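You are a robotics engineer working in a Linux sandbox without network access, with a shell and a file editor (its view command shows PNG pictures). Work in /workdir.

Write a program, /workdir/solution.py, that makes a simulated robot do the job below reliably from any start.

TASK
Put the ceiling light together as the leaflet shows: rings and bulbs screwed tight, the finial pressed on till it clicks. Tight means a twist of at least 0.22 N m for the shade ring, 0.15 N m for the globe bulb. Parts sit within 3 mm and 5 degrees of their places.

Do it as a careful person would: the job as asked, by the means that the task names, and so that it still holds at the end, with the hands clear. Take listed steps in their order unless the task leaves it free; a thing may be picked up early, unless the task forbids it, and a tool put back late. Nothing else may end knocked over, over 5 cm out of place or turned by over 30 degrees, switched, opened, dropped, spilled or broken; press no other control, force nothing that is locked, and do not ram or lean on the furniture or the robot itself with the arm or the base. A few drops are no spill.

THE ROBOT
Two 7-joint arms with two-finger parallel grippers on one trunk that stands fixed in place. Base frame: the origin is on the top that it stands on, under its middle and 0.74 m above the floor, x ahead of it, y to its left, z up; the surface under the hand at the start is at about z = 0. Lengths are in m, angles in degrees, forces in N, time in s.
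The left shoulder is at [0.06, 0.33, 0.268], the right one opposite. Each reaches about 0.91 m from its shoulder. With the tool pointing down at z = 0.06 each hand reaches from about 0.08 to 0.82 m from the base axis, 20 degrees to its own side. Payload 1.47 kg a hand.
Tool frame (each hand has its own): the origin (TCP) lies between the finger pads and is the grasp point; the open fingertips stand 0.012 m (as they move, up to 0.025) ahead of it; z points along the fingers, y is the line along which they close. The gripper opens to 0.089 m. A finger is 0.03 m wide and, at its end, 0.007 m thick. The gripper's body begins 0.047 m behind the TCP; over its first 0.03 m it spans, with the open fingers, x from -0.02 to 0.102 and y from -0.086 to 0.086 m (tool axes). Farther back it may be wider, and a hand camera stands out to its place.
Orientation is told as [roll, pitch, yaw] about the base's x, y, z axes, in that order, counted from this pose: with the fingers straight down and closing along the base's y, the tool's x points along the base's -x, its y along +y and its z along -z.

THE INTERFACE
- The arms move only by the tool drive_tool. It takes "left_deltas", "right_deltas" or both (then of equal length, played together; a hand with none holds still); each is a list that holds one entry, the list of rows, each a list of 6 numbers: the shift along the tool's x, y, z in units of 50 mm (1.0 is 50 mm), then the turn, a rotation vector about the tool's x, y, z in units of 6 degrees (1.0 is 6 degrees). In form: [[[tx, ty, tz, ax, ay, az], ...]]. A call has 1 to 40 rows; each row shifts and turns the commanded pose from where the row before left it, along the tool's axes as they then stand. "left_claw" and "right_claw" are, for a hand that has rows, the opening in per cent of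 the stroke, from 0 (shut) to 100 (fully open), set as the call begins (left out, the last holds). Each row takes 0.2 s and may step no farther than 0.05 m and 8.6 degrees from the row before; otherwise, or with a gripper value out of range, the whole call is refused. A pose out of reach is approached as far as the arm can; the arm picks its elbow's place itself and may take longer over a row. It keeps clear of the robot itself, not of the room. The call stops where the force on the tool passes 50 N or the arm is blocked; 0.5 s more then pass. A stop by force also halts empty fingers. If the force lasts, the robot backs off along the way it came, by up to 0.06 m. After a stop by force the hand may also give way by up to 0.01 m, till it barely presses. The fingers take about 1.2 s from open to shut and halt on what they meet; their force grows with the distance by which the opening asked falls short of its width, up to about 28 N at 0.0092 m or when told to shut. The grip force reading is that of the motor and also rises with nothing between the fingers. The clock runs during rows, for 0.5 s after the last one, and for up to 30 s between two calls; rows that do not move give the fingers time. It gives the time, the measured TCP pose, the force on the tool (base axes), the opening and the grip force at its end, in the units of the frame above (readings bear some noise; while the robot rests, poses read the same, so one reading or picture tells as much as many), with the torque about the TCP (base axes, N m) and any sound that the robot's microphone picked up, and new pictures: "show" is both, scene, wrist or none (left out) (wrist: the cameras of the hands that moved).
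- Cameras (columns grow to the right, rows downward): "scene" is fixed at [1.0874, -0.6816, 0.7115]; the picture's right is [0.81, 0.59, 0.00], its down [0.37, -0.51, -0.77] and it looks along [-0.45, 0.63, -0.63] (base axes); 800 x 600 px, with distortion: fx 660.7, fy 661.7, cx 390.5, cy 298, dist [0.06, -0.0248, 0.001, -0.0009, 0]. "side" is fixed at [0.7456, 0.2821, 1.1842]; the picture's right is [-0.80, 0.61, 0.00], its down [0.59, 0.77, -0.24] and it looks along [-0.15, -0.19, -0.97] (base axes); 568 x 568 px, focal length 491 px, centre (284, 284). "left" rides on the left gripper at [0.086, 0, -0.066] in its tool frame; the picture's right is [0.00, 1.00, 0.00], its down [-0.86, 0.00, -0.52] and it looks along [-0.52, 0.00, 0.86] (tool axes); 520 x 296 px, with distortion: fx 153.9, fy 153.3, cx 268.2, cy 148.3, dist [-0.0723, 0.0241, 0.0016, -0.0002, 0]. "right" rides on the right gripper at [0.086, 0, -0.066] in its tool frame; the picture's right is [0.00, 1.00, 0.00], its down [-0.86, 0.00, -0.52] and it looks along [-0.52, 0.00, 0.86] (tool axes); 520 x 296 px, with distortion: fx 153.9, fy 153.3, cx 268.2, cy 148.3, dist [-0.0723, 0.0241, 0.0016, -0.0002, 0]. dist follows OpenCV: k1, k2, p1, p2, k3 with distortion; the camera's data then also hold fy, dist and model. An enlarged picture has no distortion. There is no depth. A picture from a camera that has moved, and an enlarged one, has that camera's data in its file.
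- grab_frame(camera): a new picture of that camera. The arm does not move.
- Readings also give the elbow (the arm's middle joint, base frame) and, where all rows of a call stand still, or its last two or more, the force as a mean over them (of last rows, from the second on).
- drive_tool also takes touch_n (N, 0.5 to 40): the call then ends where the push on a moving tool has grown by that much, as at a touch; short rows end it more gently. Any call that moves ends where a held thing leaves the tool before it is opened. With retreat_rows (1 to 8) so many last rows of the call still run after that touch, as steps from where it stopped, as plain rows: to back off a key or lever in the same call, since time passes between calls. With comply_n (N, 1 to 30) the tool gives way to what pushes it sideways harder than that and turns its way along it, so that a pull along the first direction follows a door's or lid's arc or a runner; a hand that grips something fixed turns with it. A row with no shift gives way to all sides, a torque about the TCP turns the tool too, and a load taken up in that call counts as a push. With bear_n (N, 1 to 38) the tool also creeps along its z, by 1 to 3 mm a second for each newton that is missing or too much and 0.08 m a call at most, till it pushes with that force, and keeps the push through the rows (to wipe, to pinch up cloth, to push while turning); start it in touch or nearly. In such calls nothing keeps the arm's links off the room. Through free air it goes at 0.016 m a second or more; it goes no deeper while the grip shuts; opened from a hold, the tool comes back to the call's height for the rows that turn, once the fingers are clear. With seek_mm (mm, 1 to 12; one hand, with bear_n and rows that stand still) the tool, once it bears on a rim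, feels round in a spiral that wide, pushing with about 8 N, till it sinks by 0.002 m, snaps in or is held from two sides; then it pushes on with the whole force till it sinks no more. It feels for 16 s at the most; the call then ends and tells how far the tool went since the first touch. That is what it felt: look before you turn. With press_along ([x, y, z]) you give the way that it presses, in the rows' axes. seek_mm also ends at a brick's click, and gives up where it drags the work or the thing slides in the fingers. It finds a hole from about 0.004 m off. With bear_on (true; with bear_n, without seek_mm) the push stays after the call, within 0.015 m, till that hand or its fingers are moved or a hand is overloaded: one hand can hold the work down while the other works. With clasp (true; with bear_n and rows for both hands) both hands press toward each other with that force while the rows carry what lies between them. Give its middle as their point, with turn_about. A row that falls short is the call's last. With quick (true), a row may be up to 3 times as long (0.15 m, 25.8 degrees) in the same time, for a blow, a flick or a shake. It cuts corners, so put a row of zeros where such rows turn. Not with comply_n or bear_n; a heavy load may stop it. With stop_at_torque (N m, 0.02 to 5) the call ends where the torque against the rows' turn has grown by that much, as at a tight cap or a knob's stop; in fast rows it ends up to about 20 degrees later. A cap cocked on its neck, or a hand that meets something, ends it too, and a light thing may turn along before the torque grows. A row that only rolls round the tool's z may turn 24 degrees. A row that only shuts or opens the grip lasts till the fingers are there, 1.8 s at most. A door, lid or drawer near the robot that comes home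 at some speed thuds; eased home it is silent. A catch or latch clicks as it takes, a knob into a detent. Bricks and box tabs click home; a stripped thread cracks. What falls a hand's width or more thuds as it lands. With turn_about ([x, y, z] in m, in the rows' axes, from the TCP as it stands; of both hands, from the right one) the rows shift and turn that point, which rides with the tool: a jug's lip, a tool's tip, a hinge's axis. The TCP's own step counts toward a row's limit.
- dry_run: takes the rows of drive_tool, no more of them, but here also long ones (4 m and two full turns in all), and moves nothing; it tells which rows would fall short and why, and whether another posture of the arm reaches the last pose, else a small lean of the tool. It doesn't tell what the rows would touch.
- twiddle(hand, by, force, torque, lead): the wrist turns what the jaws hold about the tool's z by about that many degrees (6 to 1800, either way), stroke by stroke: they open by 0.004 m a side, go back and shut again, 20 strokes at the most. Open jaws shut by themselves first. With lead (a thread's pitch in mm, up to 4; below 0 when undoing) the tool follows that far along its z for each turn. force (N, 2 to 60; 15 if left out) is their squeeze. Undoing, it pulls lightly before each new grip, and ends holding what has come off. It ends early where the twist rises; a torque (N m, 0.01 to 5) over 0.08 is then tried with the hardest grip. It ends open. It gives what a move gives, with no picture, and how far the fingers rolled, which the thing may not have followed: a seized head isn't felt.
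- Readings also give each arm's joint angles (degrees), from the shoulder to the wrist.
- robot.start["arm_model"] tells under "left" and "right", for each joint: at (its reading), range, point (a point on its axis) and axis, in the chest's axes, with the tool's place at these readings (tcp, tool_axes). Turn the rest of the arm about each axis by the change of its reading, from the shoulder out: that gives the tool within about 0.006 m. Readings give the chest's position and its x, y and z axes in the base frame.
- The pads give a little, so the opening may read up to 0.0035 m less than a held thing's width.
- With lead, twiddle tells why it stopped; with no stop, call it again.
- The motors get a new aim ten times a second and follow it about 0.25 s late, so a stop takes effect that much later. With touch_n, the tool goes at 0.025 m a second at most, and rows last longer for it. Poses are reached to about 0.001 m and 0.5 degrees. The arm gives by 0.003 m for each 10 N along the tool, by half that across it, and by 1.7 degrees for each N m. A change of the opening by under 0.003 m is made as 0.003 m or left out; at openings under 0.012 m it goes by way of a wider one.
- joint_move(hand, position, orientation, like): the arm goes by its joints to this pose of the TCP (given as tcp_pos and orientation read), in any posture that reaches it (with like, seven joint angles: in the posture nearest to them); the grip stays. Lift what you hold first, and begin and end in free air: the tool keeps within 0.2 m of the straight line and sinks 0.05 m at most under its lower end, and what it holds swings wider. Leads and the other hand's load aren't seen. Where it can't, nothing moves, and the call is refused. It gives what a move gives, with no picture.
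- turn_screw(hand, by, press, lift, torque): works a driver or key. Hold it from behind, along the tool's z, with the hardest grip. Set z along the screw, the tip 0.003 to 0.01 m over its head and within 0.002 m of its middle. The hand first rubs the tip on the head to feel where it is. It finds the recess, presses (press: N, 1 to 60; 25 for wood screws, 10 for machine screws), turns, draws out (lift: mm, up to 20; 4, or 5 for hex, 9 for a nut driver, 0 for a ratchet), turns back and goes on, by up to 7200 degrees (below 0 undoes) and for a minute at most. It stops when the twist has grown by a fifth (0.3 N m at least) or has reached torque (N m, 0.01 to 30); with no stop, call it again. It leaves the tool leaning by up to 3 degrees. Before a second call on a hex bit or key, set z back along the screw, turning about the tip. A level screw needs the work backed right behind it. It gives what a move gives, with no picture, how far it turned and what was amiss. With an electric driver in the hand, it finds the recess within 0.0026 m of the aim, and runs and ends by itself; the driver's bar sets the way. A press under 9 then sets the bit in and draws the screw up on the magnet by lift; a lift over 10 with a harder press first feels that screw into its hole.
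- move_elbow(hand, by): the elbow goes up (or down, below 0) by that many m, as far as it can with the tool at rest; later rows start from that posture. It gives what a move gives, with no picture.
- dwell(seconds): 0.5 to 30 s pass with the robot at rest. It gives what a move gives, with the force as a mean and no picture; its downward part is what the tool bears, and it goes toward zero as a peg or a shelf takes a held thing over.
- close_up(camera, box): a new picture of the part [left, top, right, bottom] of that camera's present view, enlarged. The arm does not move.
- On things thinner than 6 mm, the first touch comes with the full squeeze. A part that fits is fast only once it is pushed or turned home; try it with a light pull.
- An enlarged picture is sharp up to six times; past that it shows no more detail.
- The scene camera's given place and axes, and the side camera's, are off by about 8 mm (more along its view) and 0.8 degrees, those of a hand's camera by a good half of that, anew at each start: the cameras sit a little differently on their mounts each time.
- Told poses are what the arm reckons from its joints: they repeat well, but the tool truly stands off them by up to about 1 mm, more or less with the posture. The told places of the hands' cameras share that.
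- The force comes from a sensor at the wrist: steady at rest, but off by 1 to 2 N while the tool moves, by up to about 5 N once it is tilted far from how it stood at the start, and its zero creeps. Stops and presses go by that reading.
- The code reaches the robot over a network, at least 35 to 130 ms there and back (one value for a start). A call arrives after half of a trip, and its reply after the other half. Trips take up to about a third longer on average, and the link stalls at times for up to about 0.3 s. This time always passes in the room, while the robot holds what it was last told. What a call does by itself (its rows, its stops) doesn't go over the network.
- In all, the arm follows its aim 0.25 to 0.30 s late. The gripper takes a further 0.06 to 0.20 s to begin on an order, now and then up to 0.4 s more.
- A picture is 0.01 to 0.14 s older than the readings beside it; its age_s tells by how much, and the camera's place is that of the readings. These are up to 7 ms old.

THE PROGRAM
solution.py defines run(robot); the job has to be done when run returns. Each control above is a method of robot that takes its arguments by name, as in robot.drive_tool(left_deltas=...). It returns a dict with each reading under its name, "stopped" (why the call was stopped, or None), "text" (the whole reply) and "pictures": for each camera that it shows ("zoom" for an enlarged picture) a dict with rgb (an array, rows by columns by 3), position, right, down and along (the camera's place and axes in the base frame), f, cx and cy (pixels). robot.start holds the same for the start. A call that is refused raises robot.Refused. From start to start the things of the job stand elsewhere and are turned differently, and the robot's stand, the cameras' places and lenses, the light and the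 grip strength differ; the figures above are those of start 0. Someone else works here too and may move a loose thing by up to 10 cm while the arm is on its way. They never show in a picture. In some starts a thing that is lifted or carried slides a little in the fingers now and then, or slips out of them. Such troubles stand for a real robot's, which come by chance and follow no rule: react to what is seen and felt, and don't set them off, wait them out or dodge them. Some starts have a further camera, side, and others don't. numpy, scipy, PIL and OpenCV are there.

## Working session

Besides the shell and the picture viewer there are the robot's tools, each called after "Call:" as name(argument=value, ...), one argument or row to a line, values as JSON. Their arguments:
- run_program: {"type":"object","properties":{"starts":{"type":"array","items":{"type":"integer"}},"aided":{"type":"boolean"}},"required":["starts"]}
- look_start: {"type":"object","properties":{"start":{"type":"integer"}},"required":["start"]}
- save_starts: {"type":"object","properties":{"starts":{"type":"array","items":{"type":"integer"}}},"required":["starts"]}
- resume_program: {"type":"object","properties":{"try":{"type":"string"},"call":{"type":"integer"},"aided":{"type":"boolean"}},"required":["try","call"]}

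Start 0 reads:
time: 0.0
left_tcp_pos: [0.3666, 0.1371, 0.3159]
left_orientation: [0.0, 0.0, 0.0]
left_ft_force: [0.1, -0.1, -0.2]
left_ft_torque: [0.02, 0.01, 0.0]
left_grip_width: 0.0888
left_grasp_force: 0.1
left_joint angles: [61.3, -25.2, -23.5, 124.5, -10.0, 79.0, -138.2]
left_elbow: [0.0402, 0.4109, 0.554]
right_tcp_pos: [0.3964, -0.2393, 0.2748]
right_orientation: [0.0, 0.0, -0.1]
right_ft_force: [0.0, 0.0, 0.1]
right_ft_torque: [-0.01, 0.0, 0.0]
right_grip_width: 0.0888
right_grasp_force: 0.1
right_joint angles: [75.3, -40.2, -46.5, 131.8, -28.4, 79.8, -138.0]
right_elbow: [0.056, -0.496, 0.5151]
chest position: [-0.0001, 0.0, 0.268]
chest axes: [[1.0, -0.0002, 0.0], [0.0002, 1.0, 0.0], [0.0, 0.0, 1.0]]
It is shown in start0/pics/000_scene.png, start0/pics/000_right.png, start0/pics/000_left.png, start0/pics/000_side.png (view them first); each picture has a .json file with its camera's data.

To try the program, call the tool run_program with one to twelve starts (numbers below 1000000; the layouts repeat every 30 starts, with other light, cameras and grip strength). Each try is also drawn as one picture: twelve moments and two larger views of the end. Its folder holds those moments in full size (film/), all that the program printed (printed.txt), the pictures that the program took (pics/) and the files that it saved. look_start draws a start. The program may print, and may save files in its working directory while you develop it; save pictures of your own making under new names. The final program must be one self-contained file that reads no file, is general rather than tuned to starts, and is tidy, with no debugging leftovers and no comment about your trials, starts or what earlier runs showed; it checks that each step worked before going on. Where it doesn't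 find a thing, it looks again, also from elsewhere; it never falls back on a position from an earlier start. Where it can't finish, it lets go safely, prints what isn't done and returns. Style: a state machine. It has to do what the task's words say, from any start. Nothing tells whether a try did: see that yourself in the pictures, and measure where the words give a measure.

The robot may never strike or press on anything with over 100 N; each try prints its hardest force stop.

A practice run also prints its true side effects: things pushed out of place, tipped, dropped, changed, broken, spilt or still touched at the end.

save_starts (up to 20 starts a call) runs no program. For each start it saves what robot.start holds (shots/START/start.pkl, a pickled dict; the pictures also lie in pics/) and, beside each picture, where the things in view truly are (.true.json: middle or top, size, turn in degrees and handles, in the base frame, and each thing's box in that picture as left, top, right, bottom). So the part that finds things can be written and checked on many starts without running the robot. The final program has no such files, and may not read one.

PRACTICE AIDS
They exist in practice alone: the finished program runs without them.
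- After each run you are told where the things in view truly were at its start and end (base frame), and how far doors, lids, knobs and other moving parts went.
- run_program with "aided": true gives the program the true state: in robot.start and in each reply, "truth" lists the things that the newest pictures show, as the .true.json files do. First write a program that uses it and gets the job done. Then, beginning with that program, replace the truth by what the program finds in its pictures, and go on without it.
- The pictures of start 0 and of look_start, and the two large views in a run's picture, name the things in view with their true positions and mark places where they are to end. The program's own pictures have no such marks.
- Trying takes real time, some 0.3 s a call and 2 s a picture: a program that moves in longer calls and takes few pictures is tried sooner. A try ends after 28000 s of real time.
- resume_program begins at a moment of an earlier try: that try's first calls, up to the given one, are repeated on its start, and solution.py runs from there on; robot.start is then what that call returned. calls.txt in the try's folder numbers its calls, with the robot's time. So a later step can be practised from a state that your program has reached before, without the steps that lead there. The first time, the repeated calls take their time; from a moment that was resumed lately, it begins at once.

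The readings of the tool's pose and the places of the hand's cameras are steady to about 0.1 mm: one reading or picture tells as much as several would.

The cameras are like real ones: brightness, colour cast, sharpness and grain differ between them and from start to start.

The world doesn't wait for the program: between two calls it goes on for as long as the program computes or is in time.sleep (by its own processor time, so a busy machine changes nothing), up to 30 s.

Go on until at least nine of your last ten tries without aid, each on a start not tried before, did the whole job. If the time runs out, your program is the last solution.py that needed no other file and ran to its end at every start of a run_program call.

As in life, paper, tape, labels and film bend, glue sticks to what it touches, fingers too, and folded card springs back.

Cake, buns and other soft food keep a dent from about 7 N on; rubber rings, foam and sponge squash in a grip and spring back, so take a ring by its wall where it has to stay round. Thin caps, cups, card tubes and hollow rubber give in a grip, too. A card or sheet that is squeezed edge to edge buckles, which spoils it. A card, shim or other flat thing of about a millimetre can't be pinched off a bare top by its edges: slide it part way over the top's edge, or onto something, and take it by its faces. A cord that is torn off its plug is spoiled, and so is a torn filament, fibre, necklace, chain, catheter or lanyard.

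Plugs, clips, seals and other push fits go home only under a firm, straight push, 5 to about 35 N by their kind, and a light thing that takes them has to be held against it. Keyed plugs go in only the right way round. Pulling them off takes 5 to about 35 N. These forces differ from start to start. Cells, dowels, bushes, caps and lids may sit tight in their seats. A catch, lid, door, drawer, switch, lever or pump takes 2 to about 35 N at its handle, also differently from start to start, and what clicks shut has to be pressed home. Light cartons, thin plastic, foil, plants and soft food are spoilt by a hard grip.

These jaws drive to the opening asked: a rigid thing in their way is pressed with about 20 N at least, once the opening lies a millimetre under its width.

```bash
cd /workdir; ls -laR . | head -50; cat start0/pics/*.json
```

```text
.:
total 16
drwxr-xr-x  4 agent agent 4096 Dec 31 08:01 .
drwxr-xr-x 22 root  root  4096 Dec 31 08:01 ..
drwxr-xr-x  2 agent agent 4096 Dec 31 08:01 pics
drwxr-xr-x  3 agent agent 4096 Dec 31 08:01 start0

./pics:
total 8
drwxr-xr-x 2 agent agent 4096 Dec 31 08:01 .
drwxr-xr-x 4 agent agent 4096 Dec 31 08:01 ..

./start0:
total 12
drwxr-xr-x 3 agent agent 4096 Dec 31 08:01 .
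drwxr-xr-x 4 agent agent 4096 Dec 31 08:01 ..
drwxr-xr-x 2 agent agent 4096 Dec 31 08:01 pics

./start0/pics:
total 1652
drwxr-xr-x 2 agent agent   4096 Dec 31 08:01 .
drwxr-xr-x 3 agent agent   4096 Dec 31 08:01 ..
-rw-r--r-- 1 agent agent    275 Jan  1  1970 000_left.json
-rw-r--r-- 1 agent agent 265354 Jan  1  1970 000_left.png
-rw-r--r-- 1 agent agent    276 Jan  1  1970 000_right.json
-rw-r--r-- 1 agent agent 221232 Jan  1  1970 000_right.png
-rw-r--r-- 1 agent agent    274 Jan  1  1970 000_scene.json
-rw-r--r-- 1 agent agent 642821 Jan  1  1970 000_scene.png
-rw-r--r-- 1 agent agent    196 Jan  1  1970 000_side.json
-rw-r--r-- 1 agent agent 531376 Jan  1  1970 000_side.png
{"position": [0.2806, 0.1367, 0.3813], "right": [0.0017, 1.0, 0.0004], "down": [0.8557, -0.0016, 0.5175], "along": [0.5175, -0.0005, -0.8557], "f": 153.9, "cx": 268.2, "cy": 148.3, "fy": 153.3, "dist": [-0.0723, 0.0241, 0.0016, -0.0002, 0], "model": "radial", "age_s": 0.037}{"position": [0.3101, -0.2393, 0.3406], "right": [0.0028, 1.0, 0.0006], "down": [0.8556, -0.0026, 0.5177], "along": [0.5177, -0.0009, -0.8556], "f": 153.9, "cx": 268.2, "cy": 148.3, "fy": 153.3, "dist": [-0.0723, 0.0241, 0.0016, -0.0002, 0], "model": "radial", "age_s": 0.041}{"position": [1.0874, -0.6816, 0.7115], "right": [0.8095, 0.5871, 0.0], "down": [0.3725, -0.5137, -0.7729], "along": [-0.4538, 0.6257, -0.6345], "f": 660.7, "cx": 390.5, "cy": 298.0, "fy": 661.7, "dist": [0.06, -0.0248, 0.001, -0.0009, 0], "model": "radial", "age_s": 0.105}{"position": [0.7456, 0.2821, 1.1842], "right": [-0.7958, 0.6055, 0.0], "down": [0.5874, 0.7719, -0.2432], "along": [-0.1473, -0.1936, -0.97], "f": 490.6, "cx": 284.0, "cy": 284.0, "age_s": 0.088}
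```

View /workdir/start0/pics/000_scene.png

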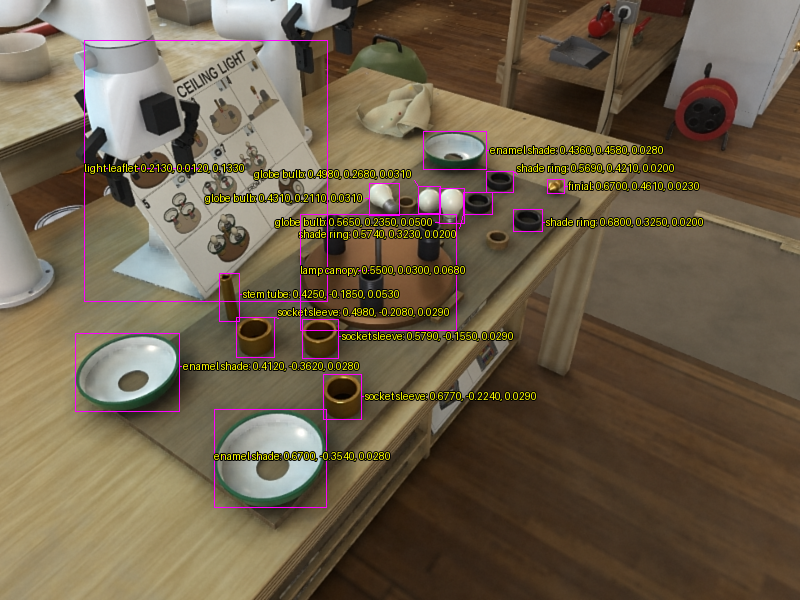

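View /workdir/start0/pics/000_side.png

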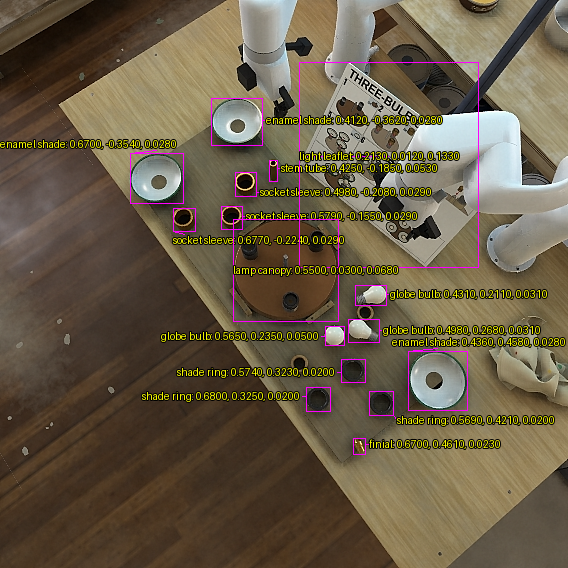

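View /workdir/start0/pics/000_left.png

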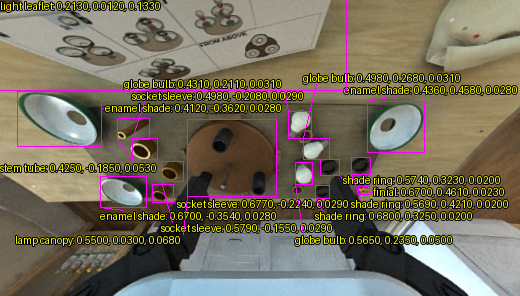

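View /workdir/start0/pics/000_right.png

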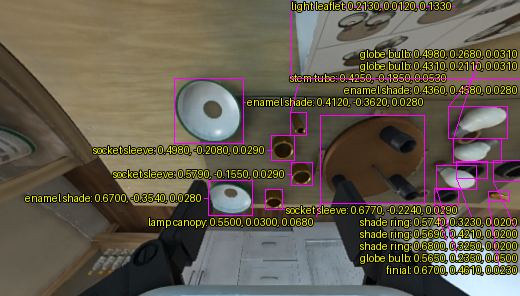

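Call:
save_starts(
  starts=[0,1,2,3,4,5,6,7,8,9,10,11,12,13,14,15,16,17,18,19],
)

```text
shots/0: start.pkl, pics/000_scene.true.json, pics/000_right.true.json, pics/000_left.true.json, pics/000_side.true.json
shots/1: start.pkl, pics/000_scene.true.json, pics/000_right.true.json, pics/000_left.true.json, pics/000_side.true.json
shots/2: start.pkl, pics/000_scene.true.json, pics/000_right.true.json, pics/000_left.true.json, pics/000_side.true.json
shots/3: start.pkl, pics/000_scene.true.json, pics/000_right.true.json, pics/000_left.true.json, pics/000_side.true.json
shots/4: start.pkl, pics/000_scene.true.json, pics/000_right.true.json, pics/000_left.true.json, pics/000_side.true.json
shots/5: start.pkl, pics/000_scene.true.json, pics/000_right.true.json, pics/000_left.true.json, pics/000_side.true.json
shots/6: start.pkl, pics/000_scene.true.json, pics/000_right.true.json, pics/000_left.true.json, pics/000_side.true.json
shots/7: start.pkl, pics/000_scene.true.json, pics/000_right.true.json, pics/000_left.true.json, pics/000_side.true.json
shots/8: start.pkl, pics/000_scene.true.json, pics/000_right.true.json, pics/000_left.true.json, pics/000_side.true.json
shots/9: start.pkl, pics/000_scene.true.json, pics/000_right.true.json, pics/000_left.true.json, pics/000_side.true.json
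shots/10: start.pkl, pics/000_scene.true.json, pics/000_right.true.json, pics/000_left.true.json, pics/000_side.true.json
shots/11: start.pkl, pics/000_scene.true.json, pics/000_right.true.json, pics/000_left.true.json, pics/000_side.true.json
shots/12: start.pkl, pics/000_scene.true.json, pics/000_right.true.json, pics/000_left.true.json, pics/000_side.true.json
shots/13: start.pkl, pics/000_scene.true.json, pics/000_right.true.json, pics/000_left.true.json, pics/000_side.true.json
shots/14: start.pkl, pics/000_scene.true.json, pics/000_right.true.json, pics/000_left.true.json, pics/000_side.true.json
shots/15: start.pkl, pics/000_scene.true.json, pics/000_right.true.json, pics/000_left.true.json, pics/000_side.true.json
shots/16: start.pkl, pics/000_scene.true.json, pics/000_right.true.json, pics/000_left.true.json, pics/000_side.true.json
shots/17: start.pkl, pics/000_scene.true.json, pics/000_right.true.json, pics/000_left.true.json, pics/000_side.true.json
shots/18: start.pkl, pics/000_scene.true.json, pics/000_right.true.json, pics/000_left.true.json, pics/000_side.true.json
shots/19: start.pkl, pics/000_scene.true.json, pics/000_right.true.json, pics/000_left.true.json, pics/000_side.true.json
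```

```bash
cd /workdir; cat > solution.py <<'E'
def run(robot):
    print(robot.start.keys())
    print(robot.start['text'])
    print(robot.start['arm_model'])
    print(robot.start.get('truth'))
    r=robot.drive_tool(right_deltas=[[[0,-1,-0.3,0,0,0]]*6], left_deltas=[[[0,1,-0.3,0,0,0]]*6], show='both')
    print(r['text'])
    print({k:v for k,v in r.items() if k not in('pictures','text')})
    for cam,box in [('scene',[80,30,350,310]),('scene',[140,50,290,170]),('scene',[120,130,270,300]),('scene',[200,100,340,240]),('side',[295,55,485,275]),('scene',[290,190,470,340]),('scene',[350,160,500,260]),('scene',[450,150,590,260]),('scene',[200,260,380,430]),('scene',[200,390,340,520])]:
        r=robot.close_up(camera=cam,box=box)
        print(r['text'], {k:(v if k!='rgb' else v.shape) for k,v in r['pictures']['zoom'].items()})
E
nproc; free -g; python3 -c "import cv2,scipy,numpy,sys;print(cv2.__version__,scipy.__version__,numpy.__version__,sys.version)"; pip list 2>/dev/null
```

```text
2
               total        used        free      shared  buff/cache   available
Mem:               3           0           3           0           0           3
Swap:              0           0           0
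4.12.0 1.16.1 2.3.5 3.13.15 (main, Aug  5 2026, 12:25:43) [GCC 15.3.0]
```

Call:
run_program(
  starts=[0],
  aided=true,
)

```text
start 0: the program crashed; ended at 0 s after 1 calls; force stops 0; side effects: none; picture: runs/002_start0/film.png
truly, at the start (base frame, m): socket sleeve middle [0.677, -0.224, 0.029], turned -97.0 degrees; enamel shade middle [0.67, -0.354, 0.028], turned -174.0 degrees; socket sleeve middle [0.579, -0.155, 0.029], turned 167.0 degrees; enamel shade middle [0.412, -0.362, 0.028], turned 81.0 degrees; socket sleeve middle [0.498, -0.208, 0.029], turned 48.0 degrees; enamel shade middle [0.436, 0.458, 0.028], turned -39.0 degrees; stem tube middle [0.425, -0.185, 0.053], turned 90.0 degrees; shade ring middle [0.574, 0.323, 0.02], turned 4.0 degrees; shade ring middle [0.569, 0.421, 0.02], turned 92.0 degrees; shade ring middle [0.68, 0.325, 0.02], turned 90.0 degrees; globe bulb middle [0.431, 0.211, 0.031], turned -75.0 degrees; globe bulb middle [0.565, 0.235, 0.05], turned 90.0 degrees; globe bulb middle [0.498, 0.268, 0.031], turned 66.0 degrees; finial middle [0.67, 0.461, 0.023], turned -35.0 degrees; light leaflet middle [0.213, 0.012, 0.133], turned 101.0 degrees; lamp canopy middle [0.55, 0.03, 0.068], turned 90.0 degrees
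truly, at the end (base frame, m): socket sleeve middle [0.677, -0.224, 0.029], turned -97.0 degrees; enamel shade middle [0.67, -0.354, 0.028], turned -174.0 degrees; socket sleeve middle [0.579, -0.155, 0.029], turned 167.0 degrees; enamel shade middle [0.412, -0.362, 0.028], turned 81.0 degrees; socket sleeve middle [0.498, -0.208, 0.029], turned 48.0 degrees; enamel shade middle [0.436, 0.458, 0.028], turned -39.0 degrees; stem tube middle [0.425, -0.185, 0.053], turned 90.0 degrees; shade ring middle [0.574, 0.323, 0.02], turned 4.0 degrees; shade ring middle [0.569, 0.421, 0.02], turned 92.0 degrees; shade ring middle [0.68, 0.325, 0.02], turned 90.0 degrees; globe bulb middle [0.431, 0.211, 0.031], turned -75.0 degrees; globe bulb middle [0.565, 0.235, 0.05], turned 90.0 degrees; globe bulb middle [0.498, 0.268, 0.031], turned 66.0 degrees; finial middle [0.67, 0.461, 0.023], turned -35.0 degrees; light leaflet middle [0.213, 0.012, 0.133], turned 101.0 degrees; lamp canopy middle [0.55, 0.03, 0.068], turned 90.0 degrees
 {'name': 'enamel shade', 'centre': [0.412, -0.362, 0.028], 'size': [0.134, 0.134, 0.031], 'yaw': 81.0, 'tilt': 0, 'foot_top_z': [0.012, 0.043]}, {'name': 'socket sleeve', 'centre': [0.498, -0.208, 0.029], 'size': [0.05, 0.05, 0.034], 'yaw': 48.0, 'tilt': 0, 'foot_top_z': [0.012, 0.046]}, {'name': 'enamel shade', 'centre': [0.436, 0.458, 0.028], 'size': [0.134, 0.134, 0.031], 'yaw': -39.0, 'tilt': 0, 'foot_top_z': [0.012, 0.043]}, {'name': 'stem tube', 'centre': [0.425, -0.185, 0.053], 'size': [0.018, 0.018, 0.082], 'yaw': 90.0, 'tilt': 0, 'foot_top_z': [0.012, 0.094]}, {'name': 'shade ring', 'centre': [0.574, 0.323, 0.02], 'size': [0.053, 0.053, 0.016], 'yaw': 4.0, 'tilt': 0, 'foot_top_z': [0.012, 0.028]}, {'name': 'shade ring', 'centre': [0.569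, 0.421, 0.02], 'size': [0.053, 0.053, 0.016], 'yaw': 92.0, 'tilt': 0, 'foot_top_z': [0.012, 0.028]}, {'name': 'shade ring', 'centre': [0.68, 0.325, 0.02], 'size': [0.053, 0.053, 0.016], 'yaw': 90.0, 'tilt': 0, 'foot_top_z': [0.012, 0.028]}, {'name': 'globe bulb', 'centre': [0.431, 0.211, 0.031], 'size': [0.045, 0.045, 0.076], 'yaw': -75.0, 'tilt': 78, 'foot_top_z': [-0.004, 0.065]}, {'name': 'globe bulb', 'centre': [0.565, 0.235, 0.05], 'size': [0.045, 0.045, 0.076], 'yaw': 90.0, 'tilt': 0, 'foot_top_z': [0.012, 0.088]}, {'name': 'globe bulb', 'centre': [0.498, 0.268, 0.031], 'size': [0.045, 0.045, 0.076], 'yaw': 66.0, 'tilt': 78, 'foot_top_z': [-0.004, 0.065]}, {'name': 'finial', 'centre': [0.67, 0.461, 0.023], 'size': [0.022, 0.022, 0.033], 'yaw': -35.0, 'tilt': 93, 'foot_top_z': [0.009, 0.036]}, {'name': 'light leaflet', 'centre': [0.213, 0.012, 0.133], 'size': [0.42, 0.193, 0.265], 'yaw': 101.0, 'tilt': 0, 'foot_top_z': [0.0, 0.265]}, {'name': 'lamp canopy', 'centre': [0.55, 0.03, 0.068], 'size': [0.26, 0.26, 0.112], 'yaw': 90.0, 'tilt': 0, 'foot_top_z': [0.012, 0.124]}]
Traceback (most recent call last):
  File "solution.py", line 6, in run
    r=robot.drive_tool(right_deltas=[[[0,-1,-0.3,0,0,0]]*6], left_deltas=[[[0,1,-0.3,0,0,0]]*6], show='both')
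Refused: row 1 steps farther than a row can; nothing moved
```

```bash
cd /workdir; cat runs/002_start0/printed.txt | head -c 6000; ls -R runs/002_start0; cat shots/0/pics/000_scene.true.json; sed -i 's/\[0,-1,-0.3,0,0,0\]/[0,-0.9,-0.3,0,0,0]/; s/\[0,1,-0.3,0,0,0\]/[0,0.9,-0.3,0,0,0]/' solution.py
```

```text
dict_keys(['stopped', 'text', 'time', 'left_tcp_pos', 'left_orientation', 'left_ft_force', 'left_ft_torque', 'left_grip_width', 'left_grasp_force', 'left_joint angles', 'left_elbow', 'right_tcp_pos', 'right_orientation', 'right_ft_force', 'right_ft_torque', 'right_grip_width', 'right_grasp_force', 'right_joint angles', 'right_elbow', 'chest position', 'chest axes', 'truth', 'pictures', 'arm_model'])
time: 0.0
left_tcp_pos: [0.3666, 0.1371, 0.3159]
left_orientation: [0.0, 0.0, 0.0]
left_ft_force: [0.1, -0.1, -0.2]
left_ft_torque: [0.02, 0.01, 0.0]
left_grip_width: 0.0888
left_grasp_force: 0.1
left_joint angles: [61.3, -25.2, -23.5, 124.5, -10.0, 79.0, -138.2]
left_elbow: [0.0402, 0.4109, 0.554]
right_tcp_pos: [0.3964, -0.2393, 0.2748]
right_orientation: [0.0, 0.0, -0.1]
right_ft_force: [0.0, 0.0, 0.1]
right_ft_torque: [-0.01, 0.0, 0.0]
right_grip_width: 0.0888
right_grasp_force: 0.1
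right_joint angles: [75.3, -40.2, -46.5, 131.8, -28.4, 79.8, -138.0]
right_elbow: [0.056, -0.496, 0.5151]
chest position: [-0.0001, 0.0, 0.268]
chest axes: [[1.0, -0.0002, 0.0], [0.0002, 1.0, 0.0], [0.0, 0.0, 1.0]]
{'left': {'at': [61.34, -25.18, -23.53, 124.55, -9.97, 78.96, -138.24], 'range': [[-175.0, 175.0], [-116.0, 118.0], [-175.0, 175.0], [-3.0, 181.0], [-175.0, 175.0], [-95.0, 178.0], [-175.0, 175.0]], 'point': [[0.06, 0.33, 0.0], [0.06, 0.33, 0.0], [0.0002, 0.4394, 0.2652], [0.0395, 0.4112, 0.2857], [0.3101, 0.1875, 0.2949], [0.3101, 0.1875, 0.2949], [0.3667, 0.1369, 0.1978]], 'axis': [[0.0, 0.0, -1.0], [0.8775, 0.4796, 0.0], [0.204, -0.3733, -0.905], [0.6313, 0.7567, -0.1698], [-0.732, 0.6538, 0.1919], [0.6662, 0.7458, 0.0001], [0.0002, -0.0003, 1.0]], 'slides': [False, False, False, False, False, False, False], 'tcp': [0.3667, 0.137, 0.048], 'tool_axes': [[-1.0, 0.0002, 0.0002], [0.0002, 1.0, 0.0003], [-0.0002, 0.0003, -1.0]]}, 'right': {'at': [75.29, -40.24, -46.5, 131.78, -28.41, 79.79, -137.97], 'range': [[-175.0, 175.0], [-116.0, 118.0], [-175.0, 175.0], [-3.0, 181.0], [-175.0, 175.0], [-95.0, 178.0], [-175.0, 175.0]], 'point': [[0.06, -0.33, 0.0], [0.06, -0.33, 0.0], [0.0119, -0.5131, 0.2237], [0.0558, -0.4961, 0.247], [0.3401, -0.2901, 0.2535], [0.3401, -0.2901, 0.2535], [0.3966, -0.2392, 0.1565]], 'axis': [[0.0, 0.0, 1.0], [-0.9672, 0.2539, 0.0], [-0.164, -0.6248, 0.7633], [-0.5252, 0.7103, 0.4686], [0.732, 0.658, -0.1769], [-0.6685, 0.7437, 0.0003], [0.0001, 0.0004, -1.0]], 'slides': [False, False, False, False, False, False, False], 'tcp': [0.3966, -0.2392, 0.0067], 'tool_axes': [[-1.0, 0.0014, -0.0001], [0.0014, 1.0, 0.0004], [0.0001, 0.0004, -1.0]]}}
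[{'name': 'socket sleeve', 'centre': [0.677, -0.224, 0.029], 'size': [0.05, 0.05, 0.034], 'yaw': -97.0, 'tilt': 0, 'foot_top_z': [0.012, 0.046]}, {'name': 'enamel shade', 'centre': [0.67, -0.354, 0.028], 'size': [0.134, 0.134, 0.031], 'yaw': -174.0, 'tilt': 0, 'foot_top_z': [0.012, 0.043]}, {'name': 'socket sleeve', 'centre': [0.579, -0.155, 0.029], 'size': [0.05, 0.05, 0.034], 'yaw': 167.0, 'tilt': 0, 'foot_top_z': [0.012, 0.046]}, {'name': 'enamel shade', 'centre': [0.412, -0.362, 0.028], 'size': [0.134, 0.134, 0.031], 'yaw': 81.0, 'tilt': 0, 'foot_top_z': [0.012, 0.043]}, {'name': 'socket sleeve', 'centre': [0.498, -0.208, 0.029], 'size': [0.05, 0.05, 0.034], 'yaw': 48.0, 'tilt': 0, 'foot_top_z': [0.012, 0.046]}, {'name': 'enamel shade', 'centre': [0.436, 0.458, 0.028], 'size': [0.134, 0.134, 0.031], 'yaw': -39.0, 'tilt': 0, 'foot_top_z': [0.012, 0.043]}, {'name': 'stem tube', 'centre': [0.425, -0.185, 0.053], 'size': [0.018, 0.018, 0.082], 'yaw': 90.0, 'tilt': 0, 'foot_top_z': [0.012, 0.094]}, {'name': 'shade ring', 'centre': [0.574, 0.323, 0.02], 'size': [0.053, 0.053, 0.016], 'yaw': 4.0, 'tilt': 0, 'foot_top_z': [0.012, 0.028]}, {'name': 'shade ring', 'centre': [0.569, 0.421, 0.02], 'size': [0.053, 0.053, 0.016], 'yaw': 92.0, 'tilt': 0, 'foot_top_z': [0.012, 0.028]}, {'name': 'shade ring', 'centre': [0.68, 0.325, 0.02], 'size': [0.053, 0.053, 0.016], 'yaw': 90.0, 'tilt': 0, 'foot_top_z': [0.012, 0.028]}, {'name': 'globe bulb', 'centre': [0.431, 0.211, 0.031], 'size': [0.045, 0.045, 0.076], 'yaw': -75.0, 'tilt': 78, 'foot_top_z': [-0.004, 0.065]}, {'name': 'globe bulb', 'centre': [0.565, 0.235, 0.05], 'size': [0.045, 0.045, 0.076], 'yaw': 90.0, 'tilt': 0, 'foot_top_z': [0.012, 0.088]}, {'name': 'globe bulb', 'centre': [0.498, 0.268, 0.031], 'size': [0.045, 0.045, 0.076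], 'yaw': 66.0, 'tilt': 78, 'foot_top_z': [-0.004, 0.065]}, {'name': 'finial', 'centre': [0.67, 0.461, 0.023], 'size': [0.022, 0.022, 0.033], 'yaw': -35.0, 'tilt': 93, 'foot_top_z': [0.009, 0.036]}, {'name': 'light leaflet', 'centre': [0.213, 0.012, 0.133], 'size': [0.42, 0.193, 0.265], 'yaw': 101.0, 'tilt': 0, 'foot_top_z': [0.0, 0.265]}, {'name': 'lamp canopy', 'centre': [0.55, 0.03, 0.068], 'size': [0.26, 0.26, 0.112], 'yaw': 90.0, 'tilt': 0, 'foot_top_z': [0.012, 0.124]}]
Traceback (most recent call last):
  File "solution.py", line 6, in run
    r=robot.drive_tool(right_deltas=[[[0,-1,-0.3,0,0,0]]*6], left_deltas=[[[0,1,-0.3,0,0,0]]*6], show='both')
Refused: row 1 steps farther than a row can; nothing moved
runs/002_start0:
film
film.png
pics
printed.txt
solution.py

runs/002_start0/film:
00_0s.png
01_0s.png
02_0s.png
03_0s.png
04_0s.png
05_0s.png
06_0s.png
07_0s.png
08_0s.png
09_0s.png
10_0s.png
11_0s.png

runs/002_start0/pics:
000_left.json
000_left.png
000_right.json
000_right.png
000_scene.json
000_scene.png
000_side.json
000_side.png
{"time_s": 0.0, "things": [{"name": "socket sleeve", "centre": [0.677, -0.224, 0.029], "size": [0.05, 0.05, 0.034], "yaw": -97.0, "tilt": 0, "foot_top_z": [0.012, 0.046], "box": [323, 374, 361, 419]}, {"name": "enamel shade", "centre": [0.67, -0.354, 0.028], "size": [0.134, 0.134, 0.031], "yaw": -174.0, "tilt": 0, "foot_top_z": [0.012, 0.043], "box": [214, 409, 326, 507]}, {"name": "socket sleeve", "centre": [0.579, -0.155, 0.029], "size": [0.05, 0.05, 0.034], "yaw": 167.0, "tilt": 0, "foot_top_z": [0.012, 0.046], "box": [302, 319, 338, 358]}, {"name": "enamel shade", "centre": [0.412, -0.362, 0.028], "size": [0.134, 0.134, 0.031], "yaw": 81.0, "tilt": 0, "foot_top_z": [0.012, 0.043], "box": [75, 333, 179, 411]}, {"name": "socket sleeve",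 "centre": [0.498, -0.208, 0.029], "size": [0.05, 0.05, 0.034], "yaw": 48.0, "tilt": 0, "foot_top_z": [0.012, 0.046], "box": [236, 317, 274, 357]}, {"name": "enamel shade", "centre": [0.436, 0.458, 0.028], "size": [0.134, 0.134, 0.031], "yaw": -39.0, "tilt": 0, "foot_top_z": [0.012, 0.043], "box": [423, 131, 486, 169]}, {"name": "stem tube", "centre": [0.425, -0.185, 0.053], "size": [0.018, 0.018, 0.082], "yaw": 90.0, "tilt": 0, "foot_top_z": [0.012, 0.094], "box": [219, 273, 239, 321]}, {"name": "shade ring", "centre": [0.574, 0.323, 0.02], "size": [0.053, 0.053, 0.016], "yaw": 4.0, "tilt": 0, "foot_top_z": [0.012, 0.028], "box": [463, 192, 492, 214]}, {"name": "shade ring", "centre": [0.569, 0.421, 0.02], "size": [0.053, 0.053, 0.016], "yaw": 92.0, "tilt": 0, "foot_top_z": [0.012, 0.028], "box": [486, 171, 513, 192]}, {"name": "shade ring", "centre": [0.68, 0.325, 0.02], "size": [0.053, 0.053, 0.016], "yaw": 90.0, "tilt": 0, "foot_top_z": [0.012, 0.028], "box": [513, 209, 542, 231]}, {"name": "globe bulb", "centre": [0.431, 0.211, 0.031], "size": [0.045, 0.045, 0.076], "yaw": -75.0, "tilt": 78, "foot_top_z": [-0.004, 0.065], "box": [369, 183, 399, 215]}, {"name": "globe bulb", "centre": [0.565, 0.235, 0.05], "size": [0.045, 0.045, 0.076], "yaw": 90.0, "tilt": 0, "foot_top_z": [0.012, 0.088], "box": [439, 188, 464, 223]}, {"name": "globe bulb", "centre": [0.498, 0.268, 0.031], "size": [0.045, 0.045, 0.076], "yaw": 66.0, "tilt": 78, "foot_top_z": [-0.004, 0.065], "box": [418, 186, 440, 213]}, {"name": "finial", "centre": [0.67, 0.461, 0.023], "size": [0.022, 0.022, 0.033], "yaw": -35.0, "tilt": 93, "foot_top_z": [0.009, 0.036], "box": [547, 179, 564, 193]}, {"name": "light leaflet", "centre": [0.213, 0.012, 0.133], "size": [0.42, 0.193, 0.265], "yaw": 101.0, "tilt": 0, "foot_top_z":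 [0.0, 0.265], "box": [84, 40, 327, 301]}, {"name": "lamp canopy", "centre": [0.55, 0.03, 0.068], "size": [0.26, 0.26, 0.112], "yaw": 90.0, "tilt": 0, "foot_top_z": [0.012, 0.124], "box": [300, 214, 456, 330]}]}
```

Call:
run_program(
  starts=[0],
  aided=true,
)

```text
start 0: the program ran to its end; ended at 3 s after 11 calls; force stops 0; side effects: none; picture: runs/003_start0/film.png
truly, at the start (base frame, m): socket sleeve middle [0.677, -0.224, 0.029], turned -97.0 degrees; enamel shade middle [0.67, -0.354, 0.028], turned -174.0 degrees; socket sleeve middle [0.579, -0.155, 0.029], turned 167.0 degrees; enamel shade middle [0.412, -0.362, 0.028], turned 81.0 degrees; socket sleeve middle [0.498, -0.208, 0.029], turned 48.0 degrees; enamel shade middle [0.436, 0.458, 0.028], turned -39.0 degrees; stem tube middle [0.425, -0.185, 0.053], turned 90.0 degrees; shade ring middle [0.574, 0.323, 0.02], turned 4.0 degrees; shade ring middle [0.569, 0.421, 0.02], turned 92.0 degrees; shade ring middle [0.68, 0.325, 0.02], turned 90.0 degrees; globe bulb middle [0.431, 0.211, 0.031], turned -75.0 degrees; globe bulb middle [0.565, 0.235, 0.05], turned 90.0 degrees; globe bulb middle [0.498, 0.268, 0.031], turned 66.0 degrees; finial middle [0.67, 0.461, 0.023], turned -35.0 degrees; light leaflet middle [0.213, 0.012, 0.133], turned 101.0 degrees; lamp canopy middle [0.55, 0.03, 0.068], turned 90.0 degrees
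truly, at the end (base frame, m): socket sleeve middle [0.677, -0.224, 0.029], turned -97.0 degrees; enamel shade middle [0.67, -0.354, 0.028], turned -174.0 degrees; socket sleeve middle [0.579, -0.155, 0.029], turned 167.0 degrees; enamel shade middle [0.412, -0.362, 0.028], turned 81.0 degrees; socket sleeve middle [0.498, -0.208, 0.029], turned 48.0 degrees; enamel shade middle [0.436, 0.458, 0.028], turned -39.0 degrees; stem tube middle [0.425, -0.185, 0.053], turned 90.0 degrees; shade ring middle [0.574, 0.323, 0.02], turned 4.0 degrees; shade ring middle [0.569, 0.421, 0.02], turned 92.0 degrees; shade ring middle [0.68, 0.325, 0.02], turned 90.0 degrees; globe bulb middle [0.431, 0.211, 0.031], turned -75.0 degrees; globe bulb middle [0.565, 0.235, 0.05], turned 90.0 degrees; globe bulb middle [0.498, 0.268, 0.031], turned 66.0 degrees; finial middle [0.67, 0.461, 0.023], turned -35.0 degrees; drop cloth middle [0.222, 0.59, 0.025], its own corners [[0.142, 0.687, 0.007], [0.19, 0.593, 0.001], [0.141, 0.512, 0.04], [0.304, 0.586, 0.003]], 16% lying open
: 3341.3, 'cx': 1278.4, 'cy': 1242.0, 'age_s': 0.06, 'rgb': (602, 800, 3)}
3.56 times; it has an f, cx and cy of its own {'position': array([ 1.0874, -0.6816,  0.7115]), 'right': array([0.8095, 0.5871, 0.    ]), 'down': array([ 0.3725, -0.5137, -0.7729]), 'along': array([-0.4538,  0.6257, -0.6345]), 'f': 2354.6, 'cx': 1090.3, 'cy': 594.5, 'age_s': 0.063, 'rgb': (602, 800, 3)}
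4.32 times; it has an f, cx and cy of its own {'position': array([ 1.0874, -0.6816,  0.7115]), 'right': array([0.8095, 0.5871, 0.    ]), 'down': array([ 0.3725, -0.5137, -0.7729]), 'along': array([-0.4538,  0.6257, -0.6345]), 'f': 2855.6, 'cx': 917.6, 'cy': 850.5, 'age_s': 0.067, 'rgb': (602, 800, 3)}
2.58 times; it has an f, cx and cy of its own {'position': array([0.7456, 0.2821, 1.1842]), 'right': array([-0.7958,  0.6055,  0.    ]), 'down': array([ 0.5874,  0.7719, -0.2432]), 'along': array([-0.1473, -0.1936, -0.97  ]), 'f': 1266.7, 'cx': 10.3, 'cy': 591.2, 'age_s': 0.072, 'rgb': (568, 568, 3)}
4.02 times; it has an f, cx and cy of its own {'position': array([ 1.0874, -0.6816,  0.7115]), 'right': array([0.8095, 0.5871, 0.    ]), 'down': array([ 0.3725, -0.5137, -0.7729]), 'along': array([-0.4538,  0.6257, -0.6345]), 'f': 2656.4, 'cx': 441.9, 'cy': 432.9, 'age_s': 0.103, 'rgb': (602, 800, 3)}
5.34 times; it has an f, cx and cy of its own {'position': array([ 1.0874, -0.6816,  0.7115]), 'right': array([0.8095, 0.5871, 0.    ]), 'down': array([ 0.3725, -0.5137, -0.7729]), 'along': array([-0.4538,  0.6257, -0.6345]), 'f': 3528.6, 'cx': 216.0, 'cy': 769.0, 'age_s': 0.097, 'rgb': (602, 800, 3)}
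5.49 times; it has an f, cx and cy of its own {'position': array([ 1.0874, -0.6816,  0.7115]), 'right': array([0.8095, 0.5871, 0.    ]), 'down': array([ 0.3725, -0.5137, -0.7729]), 'along': array([-0.4538,  0.6257, -0.6345]), 'f': 3627.5, 'cx': -308.3, 'cy': 809.0, 'age_s': 0.11, 'rgb': (602, 800, 3)}
3.55 times; it has an f, cx and cy of its own {'position': array([ 1.0874, -0.6816,  0.7115]), 'right': array([0.8095, 0.5871, 0.    ]), 'down': array([ 0.3725, -0.5137, -0.7729]), 'along': array([-0.4538,  0.6257, -0.6345]), 'f': 2346.7, 'cx': 754.9, 'cy': 134.7, 'age_s': 0.057, 'rgb': (602, 800, 3)}
4.67 times; it has an f, cx and cy of its own {'position': array([ 1.0874, -0.6816,  0.7115]), 'right': array([0.8095, 0.5871, 0.    ]), 'down': array([ 0.3725, -0.5137, -0.7729]), 'along': array([-0.4538,  0.6257, -0.6345]), 'f': 3087.1, 'cx': 958.9, 'cy': -426.3, 'age_s': 0.071, 'rgb': (602, 800, 3)}
```

```bash
cd /workdir; ls runs/003_start0/pics; cat runs/003_start0/calls.txt; sed -n 20,50p runs/003_start0/printed.txt | cut -c1-1500
```

```text
000_left.json
000_left.png
000_right.json
000_right.png
000_scene.json
000_scene.png
000_side.json
000_side.png
001_left.json
001_left.png
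001_right.json
001_right.png
001_scene.json
001_scene.png
002_zoom.json
002_zoom.png
003_zoom.json
003_zoom.png
004_zoom.json
004_zoom.png
005_zoom.json
005_zoom.png
006_zoom.json
006_zoom.png
007_zoom.json
007_zoom.png
008_zoom.json
008_zoom.png
009_zoom.json
009_zoom.png
010_zoom.json
010_zoom.png
011_zoom.json
011_zoom.png
1 2.6 s drive_tool
2 2.7 s close_up
3 2.8 s close_up
4 2.8 s close_up
5 2.9 s close_up
6 3.0 s close_up
7 3.1 s close_up
8 3.1 s close_up
9 3.2 s close_up
10 3.3 s close_up
11 3.4 s close_up
chest axes: [[1.0, -0.0002, 0.0], [0.0002, 1.0, 0.0], [0.0, 0.0, 1.0]]
{'left': {'at': [61.34, -25.18, -23.53, 124.55, -9.97, 78.96, -138.24], 'range': [[-175.0, 175.0], [-116.0, 118.0], [-175.0, 175.0], [-3.0, 181.0], [-175.0, 175.0], [-95.0, 178.0], [-175.0, 175.0]], 'point': [[0.06, 0.33, 0.0], [0.06, 0.33, 0.0], [0.0002, 0.4394, 0.2652], [0.0395, 0.4112, 0.2857], [0.3101, 0.1875, 0.2949], [0.3101, 0.1875, 0.2949], [0.3667, 0.1369, 0.1978]], 'axis': [[0.0, 0.0, -1.0], [0.8775, 0.4796, 0.0], [0.204, -0.3733, -0.905], [0.6313, 0.7567, -0.1698], [-0.732, 0.6538, 0.1919], [0.6662, 0.7458, 0.0001], [0.0002, -0.0003, 1.0]], 'slides': [False, False, False, False, False, False, False], 'tcp': [0.3667, 0.137, 0.048], 'tool_axes': [[-1.0, 0.0002, 0.0002], [0.0002, 1.0, 0.0003], [-0.0002, 0.0003, -1.0]]}, 'right': {'at': [75.29, -40.24, -46.5, 131.78, -28.41, 79.79, -137.97], 'range': [[-175.0, 175.0], [-116.0, 118.0], [-175.0, 175.0], [-3.0, 181.0], [-175.0, 175.0], [-95.0, 178.0], [-175.0, 175.0]], 'point': [[0.06, -0.33, 0.0], [0.06, -0.33, 0.0], [0.0119, -0.5131, 0.2237], [0.0558, -0.4961, 0.247], [0.3401, -0.2901, 0.2535], [0.3401, -0.2901, 0.2535], [0.3966, -0.2392, 0.1565]], 'axis': [[0.0, 0.0, 1.0], [-0.9672, 0.2539, 0.0], [-0.164, -0.6248, 0.7633], [-0.5252, 0.7103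, 0.4686], [0.732, 0.658, -0.1769], [-0.6685, 0.7437, 0.0003], [0.0001, 0.0004, -1.0]], 'slides': [False, False, False, False, False, False, False], 'tcp': [0.3966, -0.2392, 0.0067], 'tool_axes': [[-1.0, 0.0014, -0.0001], [0.0014, 1.0, 0.0004], [0.0001, 0.0004, -1.0]]}}
[{'name': 'socket sleeve', 'centre': [0.677, -0.224, 0.029], 'size': [0.05, 0.05, 0.034], 'yaw': -97.0, 'tilt': 0, 'foot_top_z': [0.012, 0.046]}, {'name': 'enamel shade', 'centre': [0.67, -0.354, 0.028], 'size': [0.134, 0.134, 0.031], 'yaw': -174.0, 'tilt': 0, 'foot_top_z': [0.012, 0.043]}, {'name': 'socket sleeve', 'centre': [0.579, -0.155, 0.029], 'size': [0.05, 0.05, 0.034], 'yaw': 167.0, 'tilt': 0, 'foot_top_z': [0.012, 0.046]}, {'name': 'enamel shade', 'centre': [0.412, -0.362, 0.028], 'size': [0.134, 0.134, 0.031], 'yaw': 81.0, 'tilt': 0, 'foot_top_z': [0.012, 0.043]}, {'name': 'socket sleeve', 'centre': [0.498, -0.208, 0.029], 'size': [0.05, 0.05, 0.034], 'yaw': 48.0, 'tilt': 0, 'foot_top_z': [0.012, 0.046]}, {'name': 'enamel shade', 'centre': [0.436, 0.458, 0.028], 'size': [0.134, 0.134, 0.031], 'yaw': -39.0, 'tilt': 0, 'foot_top_z': [0.012, 0.043]}, {'name': 'stem tube', 'centre': [0.425, -0.185, 0.053], 'size': [0.018, 0.018, 0.082], 'yaw': 90.0, 'tilt': 0, 'foot_top_z': [0.012, 0.094]}, {'name': 'shade ring', 'centre': [0.574, 0.323, 0.02], 'size': [0.053, 0.053, 0.016], 'yaw': 4.0, 'tilt': 0, 'foot_top_z': [0.012, 0.028]}, {'name': 'shade ring', 'centre': [0.569, 0.421, 0.02], 'size': [0.053, 0.053, 0.016], 'yaw': 92.0, 'tilt': 0, 'foot_top_z': [0.012, 0.028]}, {'name': 'shade ring', 'centre': [0.68, 0.325, 0.02], 'size': [0.053, 0.053, 0.016], 'yaw': 90.0, 'tilt': 0, 'foot_top_z': [0.012, 0.028]}, {'name': 'globe bulb', 'centre': [0.431, 0.211, 0.031], 'size': [0
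time: 2.6
left_tcp_pos: [0.3674, 0.4059, 0.4056]
left_orientation: [0.0, 0.0, 0.0]
left_ft_force: [0.1, -0.2, -0.5]
left_ft_torque: [0.02, 0.01, -0.01]
left_grip_width: 0.0888
left_grasp_force: 0.0
left_joint angles: [50.0, -42.6, -37.2, 112.9, -24.8, 102.1, -164.8]
left_elbow: [-0.023, 0.4791, 0.512]
right_tcp_pos: [0.3963, -0.508, 0.3644]
right_orientation: [0.0, 0.0, -0.1]
right_ft_force: [0.1, 0.1, 0.0]
right_ft_torque: [-0.01, 0.01, 0.0]
right_grip_width: 0.0888
right_grasp_force: 0.1
right_joint angles: [64.0, -53.6, -53.2, 109.4, -41.8, 104.9, -167.3]
right_elbow: [0.0029, -0.5438, 0.467]
left joints allow a turn about the tool's z of: [60.0, -360.0]
right joints allow a turn about the tool's z of: [360.0, -30.0]
chest position: [-0.0001, 0.0, 0.268]
chest axes: [[1.0, 0.0, 0.0], [0.0, 1.0, 0.0], [0.0, 0.0, 1.0]]
{'stopped': None, 'time': 2.6, 'left_tcp_pos': [0.3674, 0.4059, 0.4056], 'left_orientation': [0.0, 0.0, 0.0], 'left_ft_force': [0.1, -0.2, -0.5], 'left_ft_torque': [0.02, 0.01, -0.01], 'left_grip_width': 0.0888, 'left_grasp_force': 0.0, 'left_joint angles': [50.0, -42.6, -37.2, 112.9, -24.8, 102.1, -164.8], 'left_elbow': [-0.023, 0.4791, 0.512], 'right_tcp_pos': [0.3963, -0.508, 0.3644], 'right_orientation': [0.0, 0.0, -0.1], 'right_ft_force': [0.1, 0.1, 0.0], 'right_ft_torque': [-0.01, 0.01, 0.0], 'right_grip_width': 0.0888, 'right_grasp_force': 0.1, 'right_joint angles': [64.0, -53.6, -53.2, 109.4, -41.8, 104.9, -167.3], 'right_elbow': [0.0029, -0.5438, 0.467], "left joints allow a turn about the tool's z of": [60.0, -360.0], "right joints allow a turn about the tool's z of": [360.0, -30.0], 'chest position': [-0.0001, 0.0, 0.268], 'chest axes': [[1.0, 0.0, 0.0], [0.0, 1.0, 0.0], [0.0, 0.0, 1.0]], 'truth': [{'name': 'socket sleeve', 'centre': [0.677, -0.224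, 0.029], 'size': [0.05, 0.05, 0.034], 'yaw': -97.0, 'tilt': 0, 'foot_top_z': [0.012, 0.046]}, {'name': 'enamel shade', 'centre': [0.67, -0.354, 0.028], 'size': [0.134, 0.134, 0.031], 'yaw': -174.0, 'tilt': 0, 'foot_top_z': [0.012, 0.043]}, {'name': 'socket sleeve', 'centre': [0.579, -0.155, 0.029], 'size': [0.05, 0.05, 0.034], 'yaw': 167.0, 'tilt': 0, 'foot_top_z': [0.012, 0.046]}, {'name': 'enamel shade', 'centre': [0.412, -0.362, 0.028], 'size': [0.134, 0.134, 0.031], 'yaw': 81.0, 'tilt': 0, 'foot_top_z': [0.012, 0.043
2.17 times; it has an f, cx and cy of its own {'position': array([ 1.0874, -0.6816,  0.7115]), 'right': array([0.8095, 0.5871, 0.    ]), 'down': array([ 0.3725, -0.5137, -0.7729]), 'along': array([-0.4538,  0.6257, -0.6345]), 'f': 1432.8, 'cx': 775.7, 'cy': 575.5, 'age_s': 0.113, 'rgb': (602, 800, 3)}
5.06 times; it has an f, cx and cy of its own {'position': array([ 1.0874, -0.6816,  0.7115]), 'right': array([0.8095, 0.5871, 0.    ]), 'down': array([ 0.3725, -0.5137, -0.7729]), 'along': array([-0.4538,  0.6257, -0.6345]), 'f': 3341.3, 'cx': 1278.4, 'cy': 1242.0, 'age_s': 0.06, 'rgb': (602, 800, 3)}
3.56 times; it has an f, cx and cy of its own {'position': array([ 1.0874, -0.6816,  0.7115]), 'right': array([0.8095, 0.5871, 0.    ]), 'down': array([ 0.3725, -0.5137, -0.7729]), 'along': array([-0.4538,  0.6257, -0.6345]), 'f': 2354.6, 'cx': 1090.3, 'cy': 594.5, 'age_s': 0.063, 'rgb': (602, 800, 3)}
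4.32 times; it has an f, cx and cy of its own {'position': array([ 1.0874, -0.6816,  0.7115]), 'right': array([0.8095, 0.5871, 0.    ]), 'down': array([ 0.3725, -0.5137, -0.7729]), 'along': array([-0.4538,  0.6257, -0.6345]), 'f': 2855.6, 'cx': 917.6, 'cy': 850.5, 'age_s': 0.067, 'rgb': (602, 800, 3)}
2.58 times; it has an f, cx and cy of its own {'position': array([0.7456, 0.2821, 1.1842]), 'right': array([-0.7958,  0.6055,  0.    ]), 'down': array([ 0.5874,  0.7719, -0.2432]), 'along': array([-0.1473, -0.1936, -0.97  ]), 'f': 1266.7, 'cx': 10.3, 'cy': 591.2, 'age_s': 0.072, 'rgb': (568, 568, 3)}
4.02 times; it has an f, cx and cy of its own {'position': array([ 1.0874, -0.6816,  0.7115]), 'right': array([0.8095, 0.5871, 0.    ]), 'down': array([ 0.3725, -0.5137, -0.7729]), 'along': array([-0.4538,  0.6257, -0.6345]), 'f': 2656.4, 'cx': 441.9, 'cy': 432.9, 'age_s': 0.103, 'rgb': (602, 800, 3)}
```

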